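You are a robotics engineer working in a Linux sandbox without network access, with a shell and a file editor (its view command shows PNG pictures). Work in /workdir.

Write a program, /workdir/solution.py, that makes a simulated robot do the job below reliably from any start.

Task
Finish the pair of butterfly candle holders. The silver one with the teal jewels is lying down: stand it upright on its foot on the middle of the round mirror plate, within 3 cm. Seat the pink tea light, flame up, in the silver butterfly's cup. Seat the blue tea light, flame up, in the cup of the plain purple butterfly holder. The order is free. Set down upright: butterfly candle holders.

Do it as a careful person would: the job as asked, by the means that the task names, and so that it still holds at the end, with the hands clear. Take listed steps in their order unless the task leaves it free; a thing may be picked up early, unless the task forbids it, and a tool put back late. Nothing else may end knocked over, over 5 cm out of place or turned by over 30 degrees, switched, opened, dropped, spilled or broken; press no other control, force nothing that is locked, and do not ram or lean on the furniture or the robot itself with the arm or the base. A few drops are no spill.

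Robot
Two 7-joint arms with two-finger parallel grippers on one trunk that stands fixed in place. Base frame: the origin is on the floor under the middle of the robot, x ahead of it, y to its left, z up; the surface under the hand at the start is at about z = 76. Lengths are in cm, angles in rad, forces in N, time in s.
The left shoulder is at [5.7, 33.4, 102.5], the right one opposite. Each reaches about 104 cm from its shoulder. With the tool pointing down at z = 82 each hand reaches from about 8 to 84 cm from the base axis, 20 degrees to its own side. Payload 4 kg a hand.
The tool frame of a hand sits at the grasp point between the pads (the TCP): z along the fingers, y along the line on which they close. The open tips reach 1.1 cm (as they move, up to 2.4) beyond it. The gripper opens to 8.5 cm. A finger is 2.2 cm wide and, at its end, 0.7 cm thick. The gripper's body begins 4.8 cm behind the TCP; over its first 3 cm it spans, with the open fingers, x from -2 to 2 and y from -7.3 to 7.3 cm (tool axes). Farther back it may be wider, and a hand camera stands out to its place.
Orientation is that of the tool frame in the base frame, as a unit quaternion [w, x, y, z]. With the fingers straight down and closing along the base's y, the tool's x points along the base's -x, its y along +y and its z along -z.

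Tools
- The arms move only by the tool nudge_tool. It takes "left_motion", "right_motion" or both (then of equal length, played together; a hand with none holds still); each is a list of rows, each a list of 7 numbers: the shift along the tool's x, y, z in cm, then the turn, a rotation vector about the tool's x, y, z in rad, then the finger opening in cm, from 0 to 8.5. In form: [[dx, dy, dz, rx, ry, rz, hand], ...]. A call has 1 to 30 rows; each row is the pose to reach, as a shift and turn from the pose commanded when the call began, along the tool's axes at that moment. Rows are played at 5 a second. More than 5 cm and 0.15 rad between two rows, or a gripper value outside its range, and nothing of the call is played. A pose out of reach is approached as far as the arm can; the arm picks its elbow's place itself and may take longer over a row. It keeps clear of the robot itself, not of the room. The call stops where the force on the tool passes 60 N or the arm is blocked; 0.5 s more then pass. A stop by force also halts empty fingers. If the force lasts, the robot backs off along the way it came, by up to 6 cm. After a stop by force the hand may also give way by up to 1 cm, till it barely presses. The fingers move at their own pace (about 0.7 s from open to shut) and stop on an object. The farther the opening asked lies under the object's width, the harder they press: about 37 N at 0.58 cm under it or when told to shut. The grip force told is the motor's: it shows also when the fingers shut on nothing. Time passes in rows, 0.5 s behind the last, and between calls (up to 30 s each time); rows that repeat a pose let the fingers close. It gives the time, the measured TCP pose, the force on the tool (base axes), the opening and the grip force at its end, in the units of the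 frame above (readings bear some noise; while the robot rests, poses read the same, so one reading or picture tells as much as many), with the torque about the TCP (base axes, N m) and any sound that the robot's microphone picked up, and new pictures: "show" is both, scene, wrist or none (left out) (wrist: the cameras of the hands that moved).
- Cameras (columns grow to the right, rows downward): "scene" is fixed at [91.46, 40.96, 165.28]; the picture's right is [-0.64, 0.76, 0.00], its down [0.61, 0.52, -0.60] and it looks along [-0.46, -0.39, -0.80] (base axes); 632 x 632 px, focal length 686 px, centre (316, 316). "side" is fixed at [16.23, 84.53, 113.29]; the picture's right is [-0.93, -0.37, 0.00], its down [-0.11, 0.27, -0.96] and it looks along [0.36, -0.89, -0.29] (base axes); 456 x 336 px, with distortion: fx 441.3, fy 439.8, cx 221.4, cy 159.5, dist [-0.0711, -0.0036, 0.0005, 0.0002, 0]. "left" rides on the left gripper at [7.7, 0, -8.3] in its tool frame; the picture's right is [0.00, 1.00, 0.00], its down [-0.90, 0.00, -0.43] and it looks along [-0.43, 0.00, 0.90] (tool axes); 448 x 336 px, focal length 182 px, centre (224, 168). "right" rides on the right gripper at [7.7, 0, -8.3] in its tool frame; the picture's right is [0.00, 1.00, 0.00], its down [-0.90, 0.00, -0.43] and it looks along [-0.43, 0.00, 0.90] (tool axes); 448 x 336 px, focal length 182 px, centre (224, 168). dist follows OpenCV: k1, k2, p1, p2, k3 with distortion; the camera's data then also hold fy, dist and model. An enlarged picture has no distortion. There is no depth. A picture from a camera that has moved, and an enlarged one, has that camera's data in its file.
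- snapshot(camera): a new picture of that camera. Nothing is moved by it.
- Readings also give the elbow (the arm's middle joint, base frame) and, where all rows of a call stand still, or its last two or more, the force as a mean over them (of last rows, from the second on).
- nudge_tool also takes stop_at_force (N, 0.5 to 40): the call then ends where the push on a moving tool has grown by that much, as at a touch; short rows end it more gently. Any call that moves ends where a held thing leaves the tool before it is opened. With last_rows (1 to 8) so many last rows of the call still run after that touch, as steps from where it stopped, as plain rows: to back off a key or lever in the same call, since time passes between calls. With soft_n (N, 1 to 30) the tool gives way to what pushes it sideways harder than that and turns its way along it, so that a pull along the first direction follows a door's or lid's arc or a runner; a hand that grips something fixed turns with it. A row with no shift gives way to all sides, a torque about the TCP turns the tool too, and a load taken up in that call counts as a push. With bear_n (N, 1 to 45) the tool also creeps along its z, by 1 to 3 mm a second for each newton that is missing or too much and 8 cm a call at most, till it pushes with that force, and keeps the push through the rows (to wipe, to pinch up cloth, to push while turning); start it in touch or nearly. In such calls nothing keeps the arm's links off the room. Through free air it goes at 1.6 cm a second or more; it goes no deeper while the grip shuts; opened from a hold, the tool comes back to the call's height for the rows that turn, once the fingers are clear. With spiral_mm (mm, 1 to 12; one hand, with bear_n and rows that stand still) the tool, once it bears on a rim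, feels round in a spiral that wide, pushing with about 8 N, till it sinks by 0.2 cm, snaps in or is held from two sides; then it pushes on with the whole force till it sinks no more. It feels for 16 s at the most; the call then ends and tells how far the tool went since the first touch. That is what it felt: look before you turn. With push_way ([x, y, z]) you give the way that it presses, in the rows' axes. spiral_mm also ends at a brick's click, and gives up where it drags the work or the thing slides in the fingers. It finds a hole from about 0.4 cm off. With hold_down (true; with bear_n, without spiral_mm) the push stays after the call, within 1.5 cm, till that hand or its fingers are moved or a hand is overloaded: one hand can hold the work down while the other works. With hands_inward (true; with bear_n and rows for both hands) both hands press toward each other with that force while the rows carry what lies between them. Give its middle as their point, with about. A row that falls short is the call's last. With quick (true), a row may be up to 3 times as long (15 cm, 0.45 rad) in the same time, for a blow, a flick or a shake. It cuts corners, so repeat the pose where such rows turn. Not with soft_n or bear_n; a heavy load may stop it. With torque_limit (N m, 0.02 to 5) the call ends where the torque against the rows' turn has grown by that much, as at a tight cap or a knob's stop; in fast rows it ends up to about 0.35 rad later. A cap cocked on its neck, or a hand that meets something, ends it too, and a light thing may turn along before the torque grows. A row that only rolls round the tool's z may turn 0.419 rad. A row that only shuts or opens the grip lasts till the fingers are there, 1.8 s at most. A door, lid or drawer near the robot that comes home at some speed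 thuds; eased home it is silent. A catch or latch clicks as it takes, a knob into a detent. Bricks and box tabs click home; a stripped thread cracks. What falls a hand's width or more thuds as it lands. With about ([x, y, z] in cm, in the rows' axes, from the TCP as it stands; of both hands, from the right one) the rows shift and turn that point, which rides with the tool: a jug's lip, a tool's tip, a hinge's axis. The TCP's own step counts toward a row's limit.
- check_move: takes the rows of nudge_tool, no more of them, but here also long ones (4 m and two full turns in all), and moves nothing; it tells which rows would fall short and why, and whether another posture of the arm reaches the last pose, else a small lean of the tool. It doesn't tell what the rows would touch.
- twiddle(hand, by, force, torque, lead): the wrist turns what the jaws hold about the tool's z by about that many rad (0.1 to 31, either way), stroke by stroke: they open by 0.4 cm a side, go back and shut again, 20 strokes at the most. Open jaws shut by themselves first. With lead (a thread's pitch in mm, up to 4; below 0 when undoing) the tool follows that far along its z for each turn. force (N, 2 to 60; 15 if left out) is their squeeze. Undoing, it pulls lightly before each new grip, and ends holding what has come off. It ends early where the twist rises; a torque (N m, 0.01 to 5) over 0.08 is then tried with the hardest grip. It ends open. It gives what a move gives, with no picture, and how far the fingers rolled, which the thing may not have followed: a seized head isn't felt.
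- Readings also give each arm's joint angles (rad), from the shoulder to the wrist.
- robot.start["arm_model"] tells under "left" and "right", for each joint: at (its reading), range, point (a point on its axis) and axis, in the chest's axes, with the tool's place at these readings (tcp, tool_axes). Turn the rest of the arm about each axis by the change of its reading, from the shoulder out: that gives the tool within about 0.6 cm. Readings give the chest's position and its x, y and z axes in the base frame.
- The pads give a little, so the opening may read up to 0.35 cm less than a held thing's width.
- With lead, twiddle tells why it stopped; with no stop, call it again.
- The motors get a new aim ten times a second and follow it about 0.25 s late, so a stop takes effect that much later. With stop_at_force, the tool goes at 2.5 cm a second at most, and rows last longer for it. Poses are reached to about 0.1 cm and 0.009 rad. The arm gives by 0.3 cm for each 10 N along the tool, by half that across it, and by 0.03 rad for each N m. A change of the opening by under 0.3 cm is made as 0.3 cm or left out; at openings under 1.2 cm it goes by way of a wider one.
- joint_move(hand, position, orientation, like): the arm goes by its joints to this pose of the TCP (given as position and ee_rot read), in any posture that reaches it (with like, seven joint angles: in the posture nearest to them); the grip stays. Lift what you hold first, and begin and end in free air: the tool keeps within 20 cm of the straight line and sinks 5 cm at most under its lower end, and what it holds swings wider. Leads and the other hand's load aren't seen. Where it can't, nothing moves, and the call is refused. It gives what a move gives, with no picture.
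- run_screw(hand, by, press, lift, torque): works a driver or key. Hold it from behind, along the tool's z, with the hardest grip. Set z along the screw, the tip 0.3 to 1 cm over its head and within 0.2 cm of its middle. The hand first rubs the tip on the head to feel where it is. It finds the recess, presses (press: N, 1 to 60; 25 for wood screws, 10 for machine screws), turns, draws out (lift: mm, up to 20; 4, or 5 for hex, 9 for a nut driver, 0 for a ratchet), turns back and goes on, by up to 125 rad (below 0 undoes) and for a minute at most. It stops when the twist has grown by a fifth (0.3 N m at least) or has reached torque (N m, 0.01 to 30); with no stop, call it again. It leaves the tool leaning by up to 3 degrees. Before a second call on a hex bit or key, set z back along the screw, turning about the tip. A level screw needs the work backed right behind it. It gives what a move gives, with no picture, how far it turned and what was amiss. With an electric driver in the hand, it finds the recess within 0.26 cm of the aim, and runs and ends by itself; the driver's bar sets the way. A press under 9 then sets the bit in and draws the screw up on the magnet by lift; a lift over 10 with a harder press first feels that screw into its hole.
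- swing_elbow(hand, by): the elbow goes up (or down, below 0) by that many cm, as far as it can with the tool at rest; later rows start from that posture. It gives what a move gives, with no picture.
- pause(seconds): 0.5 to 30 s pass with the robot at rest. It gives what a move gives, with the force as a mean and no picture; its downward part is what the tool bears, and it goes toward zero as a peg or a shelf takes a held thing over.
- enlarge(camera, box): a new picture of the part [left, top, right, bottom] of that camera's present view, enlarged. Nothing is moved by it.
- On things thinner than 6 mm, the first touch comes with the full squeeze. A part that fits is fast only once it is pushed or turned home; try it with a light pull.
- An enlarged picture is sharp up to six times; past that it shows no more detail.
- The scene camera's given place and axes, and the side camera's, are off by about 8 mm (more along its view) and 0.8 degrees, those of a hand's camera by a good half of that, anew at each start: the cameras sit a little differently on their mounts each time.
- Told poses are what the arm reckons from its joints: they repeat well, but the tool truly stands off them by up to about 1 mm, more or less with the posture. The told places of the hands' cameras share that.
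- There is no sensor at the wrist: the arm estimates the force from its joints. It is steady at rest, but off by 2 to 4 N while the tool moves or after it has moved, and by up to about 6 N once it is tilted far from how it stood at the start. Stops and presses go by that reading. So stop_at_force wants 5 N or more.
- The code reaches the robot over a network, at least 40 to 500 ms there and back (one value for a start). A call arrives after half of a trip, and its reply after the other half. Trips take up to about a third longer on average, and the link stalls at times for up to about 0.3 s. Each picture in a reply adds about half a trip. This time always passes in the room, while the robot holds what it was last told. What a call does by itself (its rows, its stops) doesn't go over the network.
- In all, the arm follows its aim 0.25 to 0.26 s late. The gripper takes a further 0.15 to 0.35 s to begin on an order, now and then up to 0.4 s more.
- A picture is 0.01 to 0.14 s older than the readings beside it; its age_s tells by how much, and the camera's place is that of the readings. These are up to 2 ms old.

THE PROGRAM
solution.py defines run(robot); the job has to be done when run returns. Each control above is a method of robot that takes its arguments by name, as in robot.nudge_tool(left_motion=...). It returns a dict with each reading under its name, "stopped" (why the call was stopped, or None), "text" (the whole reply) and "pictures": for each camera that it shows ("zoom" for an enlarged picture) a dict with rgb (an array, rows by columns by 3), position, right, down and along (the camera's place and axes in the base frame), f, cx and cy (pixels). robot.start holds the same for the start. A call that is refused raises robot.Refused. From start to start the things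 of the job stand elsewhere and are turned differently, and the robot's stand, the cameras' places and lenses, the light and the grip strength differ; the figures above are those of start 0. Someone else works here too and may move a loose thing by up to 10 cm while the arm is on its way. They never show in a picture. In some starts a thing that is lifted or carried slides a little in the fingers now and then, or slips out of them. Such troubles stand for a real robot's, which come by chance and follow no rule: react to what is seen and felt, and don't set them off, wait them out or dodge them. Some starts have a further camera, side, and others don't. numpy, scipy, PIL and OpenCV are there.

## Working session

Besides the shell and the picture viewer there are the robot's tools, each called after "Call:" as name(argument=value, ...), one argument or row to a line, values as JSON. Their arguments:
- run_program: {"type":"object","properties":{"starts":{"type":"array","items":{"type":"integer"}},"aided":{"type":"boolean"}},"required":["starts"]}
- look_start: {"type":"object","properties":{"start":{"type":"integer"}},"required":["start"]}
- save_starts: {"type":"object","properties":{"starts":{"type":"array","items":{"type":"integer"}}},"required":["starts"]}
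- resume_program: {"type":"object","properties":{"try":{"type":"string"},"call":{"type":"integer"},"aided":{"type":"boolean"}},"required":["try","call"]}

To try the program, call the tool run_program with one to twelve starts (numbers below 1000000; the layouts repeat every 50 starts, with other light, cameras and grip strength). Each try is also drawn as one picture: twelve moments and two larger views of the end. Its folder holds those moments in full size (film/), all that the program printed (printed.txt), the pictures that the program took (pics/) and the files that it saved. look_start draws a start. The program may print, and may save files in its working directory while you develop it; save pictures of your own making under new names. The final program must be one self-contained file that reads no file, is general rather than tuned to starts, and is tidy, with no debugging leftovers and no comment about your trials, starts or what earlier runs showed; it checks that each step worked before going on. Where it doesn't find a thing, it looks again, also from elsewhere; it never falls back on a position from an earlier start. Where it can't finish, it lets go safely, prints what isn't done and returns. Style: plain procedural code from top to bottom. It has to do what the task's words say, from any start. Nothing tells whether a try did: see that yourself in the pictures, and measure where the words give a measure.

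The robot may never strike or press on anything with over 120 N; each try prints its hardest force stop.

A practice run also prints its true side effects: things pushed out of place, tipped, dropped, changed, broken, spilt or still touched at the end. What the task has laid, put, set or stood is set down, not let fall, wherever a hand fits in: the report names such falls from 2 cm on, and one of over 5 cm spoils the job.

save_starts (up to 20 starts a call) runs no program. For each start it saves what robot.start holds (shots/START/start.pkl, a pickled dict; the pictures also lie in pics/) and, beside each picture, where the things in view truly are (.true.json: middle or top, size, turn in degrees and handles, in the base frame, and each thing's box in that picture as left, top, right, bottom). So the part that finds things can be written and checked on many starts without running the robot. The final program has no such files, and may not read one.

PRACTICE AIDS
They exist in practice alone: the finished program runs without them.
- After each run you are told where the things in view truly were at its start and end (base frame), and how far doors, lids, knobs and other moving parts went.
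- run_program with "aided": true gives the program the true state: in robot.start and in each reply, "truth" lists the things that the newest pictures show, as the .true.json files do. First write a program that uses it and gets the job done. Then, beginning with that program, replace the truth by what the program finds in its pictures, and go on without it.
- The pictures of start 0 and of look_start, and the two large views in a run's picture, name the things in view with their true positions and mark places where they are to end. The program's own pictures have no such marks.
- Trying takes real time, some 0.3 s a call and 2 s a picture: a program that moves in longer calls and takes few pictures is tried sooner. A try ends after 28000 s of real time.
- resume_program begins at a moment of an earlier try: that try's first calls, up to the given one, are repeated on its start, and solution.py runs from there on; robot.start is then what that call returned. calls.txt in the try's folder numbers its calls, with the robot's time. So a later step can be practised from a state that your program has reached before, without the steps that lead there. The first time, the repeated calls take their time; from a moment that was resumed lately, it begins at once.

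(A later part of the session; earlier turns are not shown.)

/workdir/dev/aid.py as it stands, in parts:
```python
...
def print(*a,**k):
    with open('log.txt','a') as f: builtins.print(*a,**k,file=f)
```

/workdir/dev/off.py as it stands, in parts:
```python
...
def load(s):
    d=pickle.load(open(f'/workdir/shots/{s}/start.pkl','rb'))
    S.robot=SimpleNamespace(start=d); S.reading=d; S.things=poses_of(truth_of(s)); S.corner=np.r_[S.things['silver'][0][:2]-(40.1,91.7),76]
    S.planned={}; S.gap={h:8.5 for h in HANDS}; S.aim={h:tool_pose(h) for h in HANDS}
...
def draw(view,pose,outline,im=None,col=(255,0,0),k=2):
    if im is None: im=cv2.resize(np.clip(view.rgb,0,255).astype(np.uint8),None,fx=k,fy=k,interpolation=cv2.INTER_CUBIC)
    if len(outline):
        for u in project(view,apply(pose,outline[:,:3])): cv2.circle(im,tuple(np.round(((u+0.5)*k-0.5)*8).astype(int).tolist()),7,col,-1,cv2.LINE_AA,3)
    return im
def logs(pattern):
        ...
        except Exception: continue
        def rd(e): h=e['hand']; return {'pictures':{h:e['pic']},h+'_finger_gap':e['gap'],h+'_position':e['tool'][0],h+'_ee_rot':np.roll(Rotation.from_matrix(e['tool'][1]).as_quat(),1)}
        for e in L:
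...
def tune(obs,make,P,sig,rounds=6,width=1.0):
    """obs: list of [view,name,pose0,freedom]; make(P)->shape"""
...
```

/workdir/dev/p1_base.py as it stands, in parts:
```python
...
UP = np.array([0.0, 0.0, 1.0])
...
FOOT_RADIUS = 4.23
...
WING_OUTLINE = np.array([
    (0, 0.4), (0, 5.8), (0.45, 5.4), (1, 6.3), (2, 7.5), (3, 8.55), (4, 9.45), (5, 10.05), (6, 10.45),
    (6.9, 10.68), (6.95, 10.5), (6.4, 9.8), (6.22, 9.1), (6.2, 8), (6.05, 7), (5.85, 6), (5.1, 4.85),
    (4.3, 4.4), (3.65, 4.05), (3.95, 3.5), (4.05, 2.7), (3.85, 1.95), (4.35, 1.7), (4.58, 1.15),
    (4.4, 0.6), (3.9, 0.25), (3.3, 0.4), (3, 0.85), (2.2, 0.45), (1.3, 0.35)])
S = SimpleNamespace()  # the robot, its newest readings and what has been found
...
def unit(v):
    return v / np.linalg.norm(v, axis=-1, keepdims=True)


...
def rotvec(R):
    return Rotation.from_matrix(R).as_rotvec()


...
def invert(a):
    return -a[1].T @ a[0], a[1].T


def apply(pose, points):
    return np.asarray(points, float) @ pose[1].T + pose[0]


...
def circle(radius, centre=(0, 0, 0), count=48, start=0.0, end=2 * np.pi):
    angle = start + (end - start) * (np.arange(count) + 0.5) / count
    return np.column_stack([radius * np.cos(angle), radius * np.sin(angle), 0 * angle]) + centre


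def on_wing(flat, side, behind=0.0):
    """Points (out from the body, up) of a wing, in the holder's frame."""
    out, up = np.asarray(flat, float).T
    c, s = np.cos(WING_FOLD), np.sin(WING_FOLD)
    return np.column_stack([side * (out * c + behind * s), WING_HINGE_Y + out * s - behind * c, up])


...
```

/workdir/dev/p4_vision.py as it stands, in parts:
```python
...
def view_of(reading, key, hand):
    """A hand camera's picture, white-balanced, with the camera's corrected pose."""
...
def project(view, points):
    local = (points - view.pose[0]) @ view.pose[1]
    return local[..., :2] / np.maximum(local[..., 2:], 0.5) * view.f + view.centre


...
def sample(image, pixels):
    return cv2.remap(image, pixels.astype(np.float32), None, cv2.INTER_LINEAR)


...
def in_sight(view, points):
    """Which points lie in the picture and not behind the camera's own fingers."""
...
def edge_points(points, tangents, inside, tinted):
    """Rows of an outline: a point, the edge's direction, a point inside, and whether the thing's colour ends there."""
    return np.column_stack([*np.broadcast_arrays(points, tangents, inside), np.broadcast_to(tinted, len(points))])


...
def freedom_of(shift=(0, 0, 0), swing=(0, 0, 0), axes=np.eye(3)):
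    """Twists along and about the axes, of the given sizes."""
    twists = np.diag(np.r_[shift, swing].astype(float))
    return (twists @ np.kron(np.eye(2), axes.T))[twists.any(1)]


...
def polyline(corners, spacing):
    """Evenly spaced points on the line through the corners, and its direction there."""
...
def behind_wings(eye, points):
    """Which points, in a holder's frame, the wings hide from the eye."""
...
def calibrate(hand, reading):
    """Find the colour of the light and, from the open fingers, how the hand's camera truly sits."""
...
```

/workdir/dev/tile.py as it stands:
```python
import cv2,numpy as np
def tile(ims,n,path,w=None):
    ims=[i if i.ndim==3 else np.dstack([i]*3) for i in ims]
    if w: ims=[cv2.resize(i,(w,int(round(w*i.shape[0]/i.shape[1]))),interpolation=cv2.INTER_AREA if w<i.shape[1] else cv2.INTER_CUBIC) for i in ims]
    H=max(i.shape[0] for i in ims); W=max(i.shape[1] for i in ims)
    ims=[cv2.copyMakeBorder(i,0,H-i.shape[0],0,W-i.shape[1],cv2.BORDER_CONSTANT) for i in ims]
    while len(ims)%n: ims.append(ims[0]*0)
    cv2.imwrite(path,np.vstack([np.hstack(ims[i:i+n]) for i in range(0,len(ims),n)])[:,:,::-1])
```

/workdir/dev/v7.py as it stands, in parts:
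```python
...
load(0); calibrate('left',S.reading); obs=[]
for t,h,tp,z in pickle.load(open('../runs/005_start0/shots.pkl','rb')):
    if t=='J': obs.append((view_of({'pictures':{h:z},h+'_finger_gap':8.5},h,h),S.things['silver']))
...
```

View /workdir/dev/a.png

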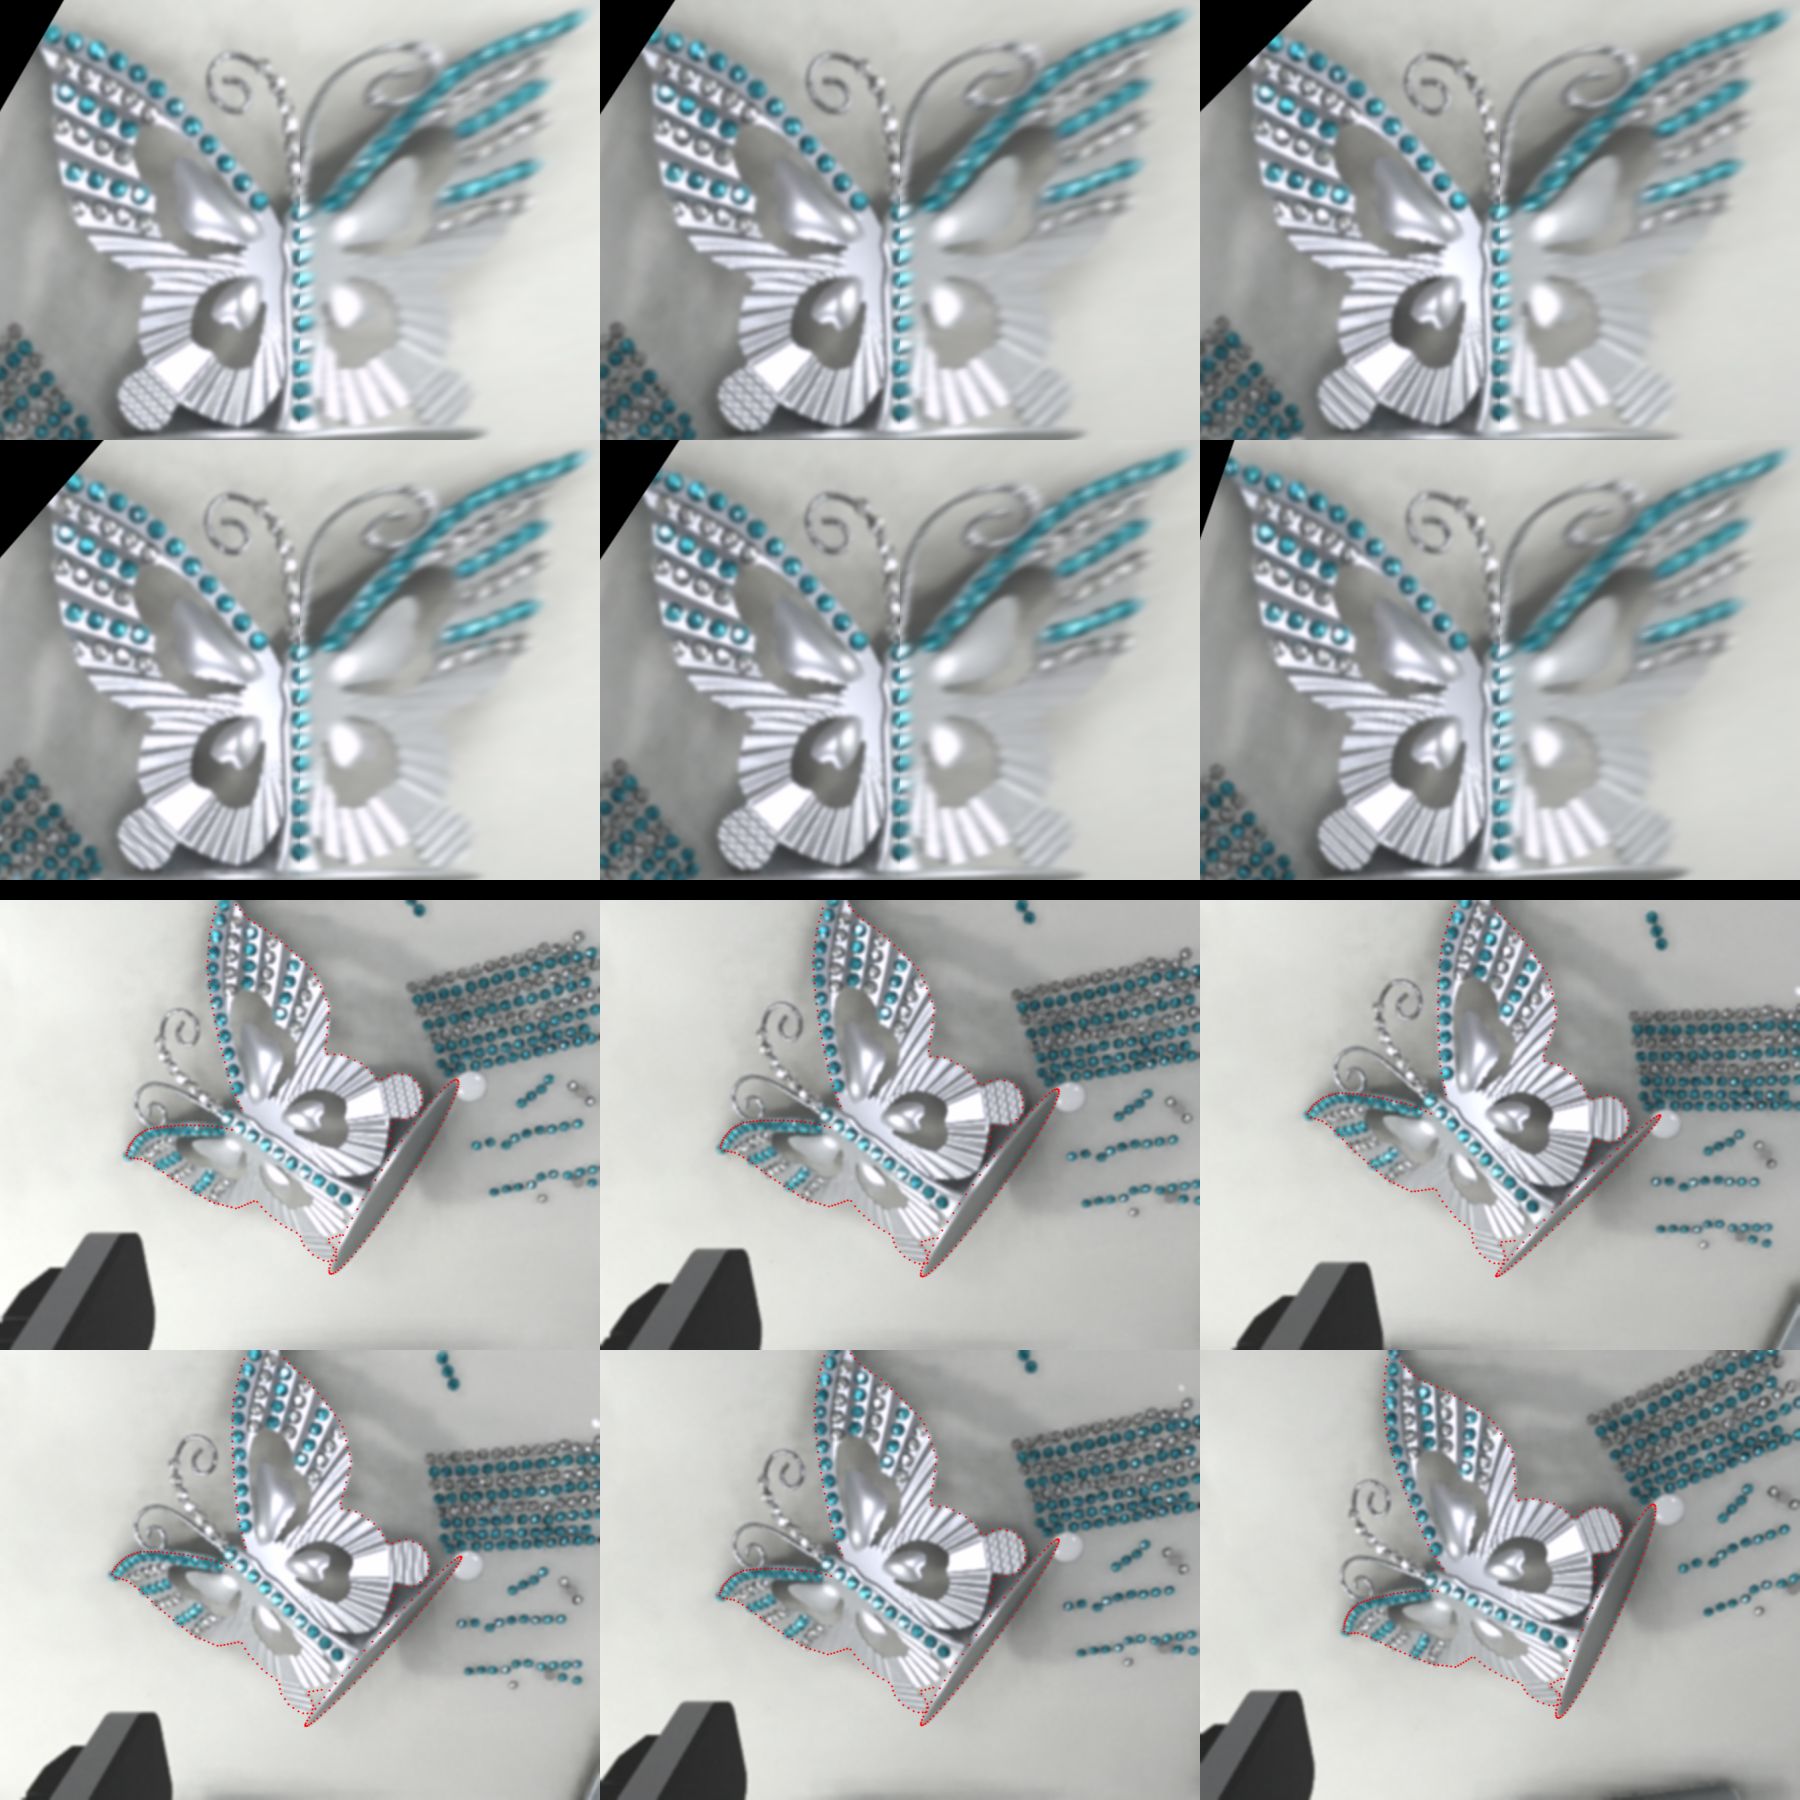

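```bash
cd /workdir/dev; cat > v8.py <<'EOF'
exec(open('off.py').read())
J0=[(1.07,6.0),(1.47,6.42),(1.87,6.9),(2.27,7.37),(2.7,7.87),(3.12,8.32),(3.6,8.77),(4.07,9.15),(4.6,9.47),(5.12,9.75),(5.65,9.97),(6.2,10.17),(6.7,10.4),(5.85,8.7),(5.32,8.42),(4.82,8.1),(4.35,7.8),(5.67,6.7),(5.12,6.5),(4.57,6.32),(4.02,6.15)]
f0,d0=polyline(WING_OUTLINE[2:-1],0.3)
def make(P):
    beh,rad,by,bz,bdz,hy,fold,sc,sz=P[:9]; J=P[9:].reshape(-1,2)
    def shape(v,pose):
        global WING_HINGE_Y,WING_FOLD
        WING_HINGE_Y,WING_FOLD=hy,fold
        eye=apply(invert(pose),v.pose[0]); ring=circle(1,count=60); t=np.cross(UP,ring)
        parts=[edge_points(FOOT_RADIUS*ring+0.04*UP,t,(0,0,0),False)]; f=f0*(sc,sz); d=d0
        for s in (1,-1): parts.append(edge_points(on_wing(f,s),on_wing(f+d,s)-on_wing(f,s),on_wing(f+0.3*d[:,::-1]*(1,-1),s),False))
        C=np.vstack([on_wing(J,1,beh),on_wing(J,-1,beh),[(0,by,bz+bdz*i) for i in range(10)]])
        a=unit(np.cross(C-eye,(0.3,0.2,1))); b=unit(np.cross(C-eye,a))
        for c,s,_ in circle(1,count=6): parts.append(edge_points(C+rad*(c*a+s*b),c*b-s*a,C,True))
        o=np.vstack(parts)
        key=(np.round(eye,1).tobytes())
        if key not in v.vis: v.vis[key]=in_sight(v,apply(pose,o[:,:3]))&~behind_wings(eye,np.where(o[:,9:]>0,o[:,6:9],o[:,:3]))
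        return o[v.vis[key]]
    return shape
load(0); calibrate('left',S.reading); obs=[]; N=[]
for t,h,tp,z in pickle.load(open('../runs/005_start0/shots.pkl','rb')):
    if t=='J' and len(obs)<3: obs.append([view_of({'pictures':{h:z},h+'_finger_gap':8.5},h,h),'silver',S.things['silver'],freedom_of([0.1,0.1,0.04],[0.004,0.004,0.02])]); N.append('J')
for n,tag,V,tr in logs('010_*'):
    if tag in('hoverzoom_silver','near_silver','hover_silver') or tag=='after_silver' and np.linalg.norm(tr['silver'][0]-V().tool[0])<20: obs.append([V(),'silver',tr['silver'],freedom_of([0.1,0.1,0.05],[0.004,0.004,0.02])]); N.append(tag)
for o in obs: o[0].vis={}
P,ps=tune(obs,make,np.r_[0.12,0.2,-3.3,0.7,0.556,-3.14,0.43,1,1,np.ravel(J0)],np.r_[[0.1]*4,0.01,0.1,0.03,0.02,0.02,[0.1]*42],8)
for n,p,o in zip(N,ps,obs): print(n,p[0]-o[2][0],np.degrees(rotvec(p[1]@o[2][1].T)))
tile.tile([draw(o[0],p,make(P)(o[0],p)) for o,p in list(zip(obs,ps))[2:7] if o[0].f>200 or p[1][2,2]>0],2,'a.png',800)
EOF
python3 v8.py
```

```text
P [0.107, 0.202, -3.254, 0.695, 0.559, -3.032, 0.405, 0.997, 1.009, 0.971, 6.056, 1.398, 6.528, 1.803, 7.013, 2.248, 7.499, 2.632, 7.966, 3.091, 8.439, 3.539, 8.872, 3.972, 9.245, 4.511, 9.599, 5.036, 9.834, 5.572, 10.093, 6.109, 10.291, 6.67, 10.499, 5.757, 8.817, 5.315, 8.47, 4.781, 8.158, 4.268, 7.87, 5.612, 6.813, 5.082, 6.596, 4.532, 6.36, 3.95, 6.239] 
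sd [0.004, 0.001, 0.008, 0.01, 0.002, 0.007, 0.001, 0.001, 0.001, 0.007, 0.011, 0.006, 0.01, 0.007, 0.01, 0.009, 0.011, 0.008, 0.011, 0.007, 0.01, 0.007, 0.01, 0.007, 0.01, 0.008, 0.01, 0.008, 0.01, 0.009, 0.01, 0.011, 0.01, 0.011, 0.01, 0.01, 0.01, 0.009, 0.01, 0.009, 0.01, 0.008, 0.01, 0.009, 0.01, 0.009, 0.01, 0.009, 0.01, 0.009, 0.011] share [0.28 0.49 0.55]
J [-0.09 -0.04  0.04] [ 0.11 -0.08 -0.04]
J [-0.11 -0.06 -0.01] [ 0.16 -0.   -0.08]
J [-0.07 -0.06  0.05] [ 0.08  0.05 -0.02]
hover_silver [-0.05 -0.03 -0.05] [-0.04  0.    0.11]
hoverzoom_silver [-0.05 -0.01 -0.07] [-0.31  0.16  0.24]
near_silver [-0.05  0.02 -0.04] [-0.37  0.1   0.15]
after_silver [-0.02 -0.08  0.  ] [-0.19 -0.06  0.24]
hover_silver [ 0.2  -0.07  0.06] [-0.1   0.07  0.15]
hoverzoom_silver [ 0.21 -0.1   0.07] [-0.34  0.07 -0.13]
near_silver [ 0.15 -0.03  0.1 ] [-0.32 -0.06 -0.17]
after_silver [ 0.18 -0.14  0.06] [ 0.12 -0.04  0.27]
hover_silver [-0.01  0.03  0.05] [ 0.03 -0.01  0.35]
hoverzoom_silver [-0.01  0.04  0.09] [ 0.21 -0.08  0.24]
near_silver [-0.04 -0.    0.06] [ 0.2  -0.06  0.29]
after_silver [-0.15  0.16  0.  ] [0.3  0.12 0.46]
hover_silver [-0.02 -0.05 -0.01] [-0.11  0.05  0.26]
hoverzoom_silver [ 0.01 -0.03 -0.02] [-0.12  0.06  0.09]
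near_silver [-0.04 -0.1  -0.02] [-0.22  0.08  0.2 ]
after_silver [ 0.06 -0.05  0.01] [0.1  0.06 0.61]
hover_silver [ 0.03 -0.   -0.03] [-0.02  0.12 -0.16]
hoverzoom_silver [ 0.02  0.01 -0.01] [-0.03  0.22 -0.1 ]
near_silver [ 0.01 -0.04 -0.03] [-0.14  0.2  -0.13]
after_silver [ 0.04  0.08 -0.01] [0.1  0.01 0.01]
```

View /workdir/dev/a.png

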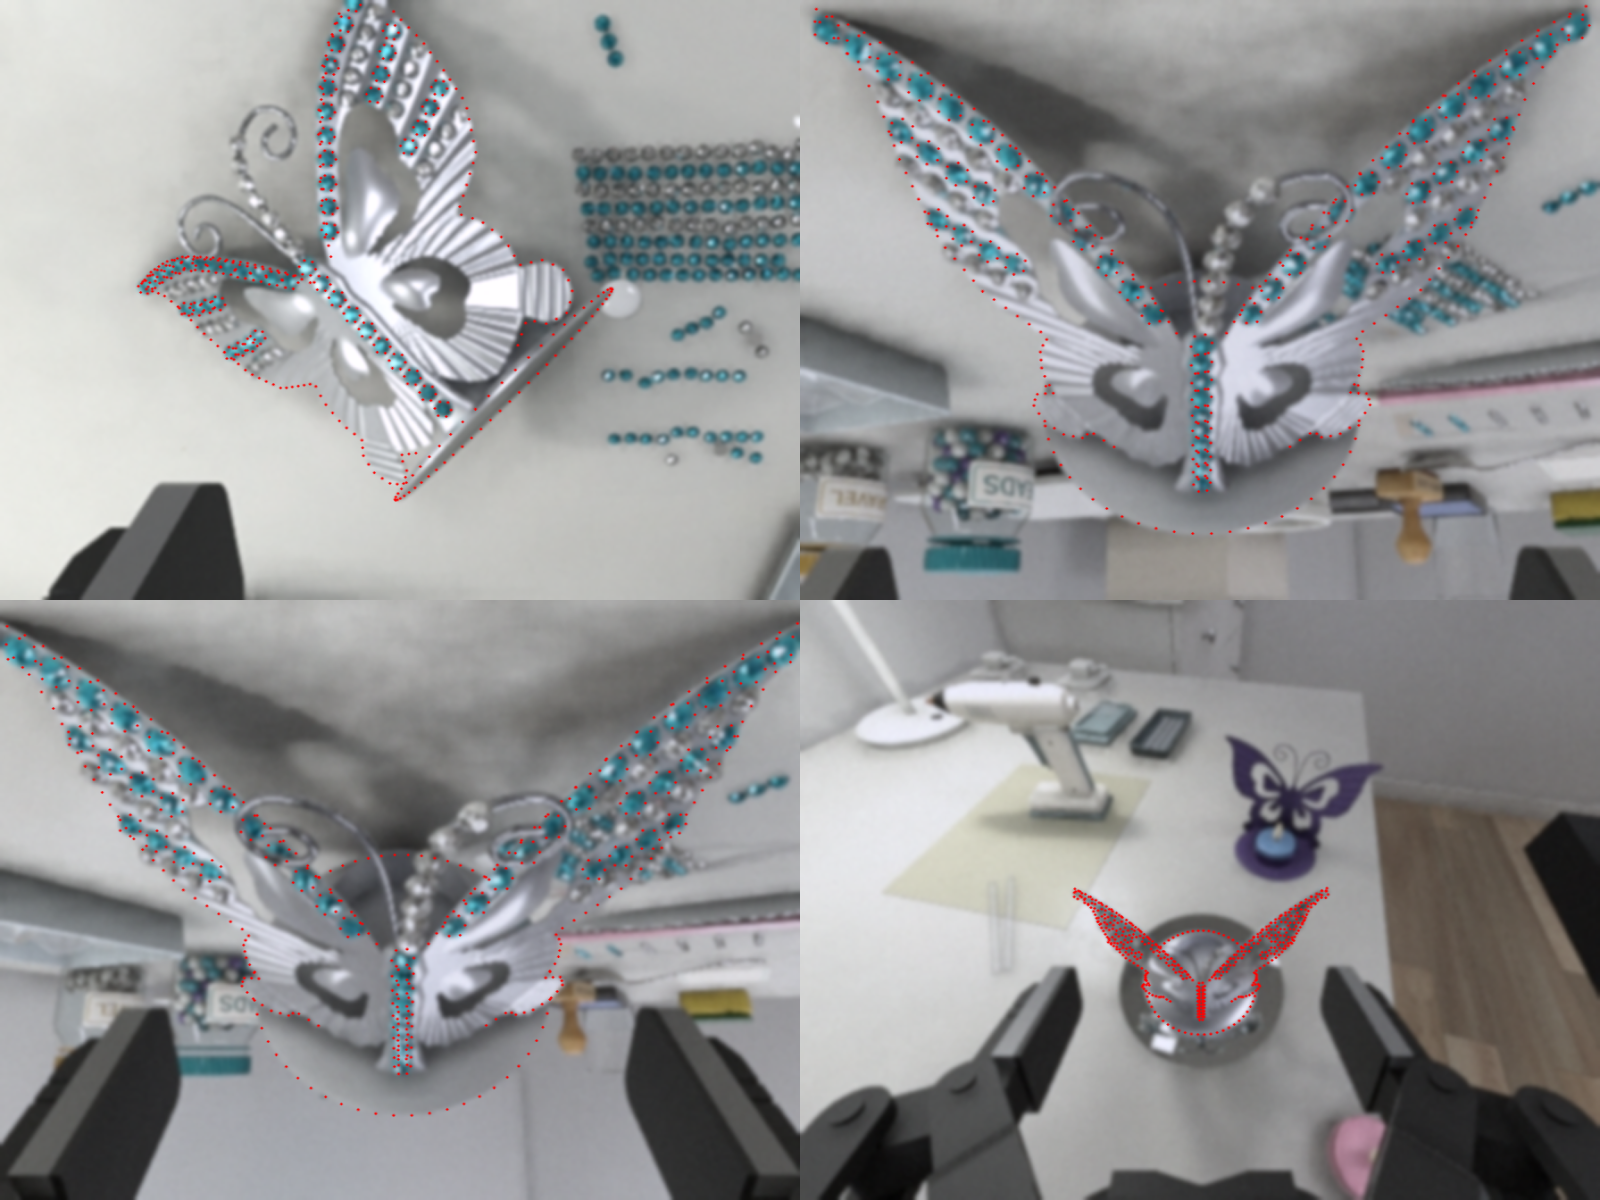

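```bash
cd /workdir/dev; sed -i 's/^WING_HINGE_Y, WING_FOLD = .*/WING_HINGE_Y, WING_FOLD = -3.07, 0.412/' p1_base.py; cat > v9.py <<'EOF'
exec(open('off.py').read())
o=[]
for n,tag,V,tr in logs('010_start[0279]'):
    if n.endswith('/3'):
        v=V(); c=np.r_[tr['silver'][0][:2]-(40.1,91.7),76]; k=5
        g=np.dstack(np.meshgrid(np.arange(-10,100,1/k),np.arange(-8,72,1/k)))[...,::-1]; X=np.dstack([g,0*g[...,0]])+c
        im=np.clip(sample(v.rgb,project(v,X)),0,255).astype(np.uint8)
        for y in range(0,100,10): cv2.line(im,((y+10)*k,0),((y+10)*k,12),(255,0,0)); 
        for x in range(0,70,10): cv2.line(im,(0,(x+8)*k),(12,(x+8)*k),(255,0,0))
        o.append(im); print(n,c,[np.log((im[int((x+8)*k),int((y+10)*k)]+8.)[[0,2]]/(im[int((x+8)*k),int((y+10)*k),1]+8.)) for x,y in((30,62),(40,62),(-4,50))])
tile.tile(o,2,'a.png',825)
EOF
python3 v9.py; grep -ho '"name": "[^"]*"' ../shots/*/pics/*.true.json | sort | uniq -c | sort -rn | head -40 | awk '{$2="";printf "%s;",$0}'
```

```text
010_start0/3 [ 39.96 -76.97  76.  ] [array([ 0.01, -0.08]), array([ 0.  , -0.07]), array([0., 0.])]
010_start2/3 [ 39.96 -81.97  76.  ] [array([-0.03, -0.06]), array([-0.03,  0.01]), array([0., 0.])]
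010_start7/3 [ 39.96 -76.97  76.  ] [array([ 0.  , -0.06]), array([ 0.  , -0.05]), array([0., 0.])]
010_start9/3 [ 44.96 -81.97  76.  ] [array([-0.01, -0.07]), array([-0.  , -0.05]), array([ 0.1 , -0.17])]
428  "hot glue stick";396  "mirror candle plate";240  "seven-stone rhinestone strip";200  "tea light cup";200  "plain holder cup";200  "pink battery tea light";200  "jewelled butterfly candle holder";200  "blue battery tea light";172  "plain butterfly candle holder";128  "tweezers leg";120  "tweezers";112  "three-stone rhinestone strip";108  "glue gun trigger";108  "glue gun switch";92  "cordless glue gun";60  "wax gem picker";56  "silicone glue mat";40  "spare rhinestone sheet";28  "four-stone rhinestone strip";24  "large rhinestone sheet";4  "teaspoon";4  "lamp arm";4  "gift card";4  "clear cabochon";
```

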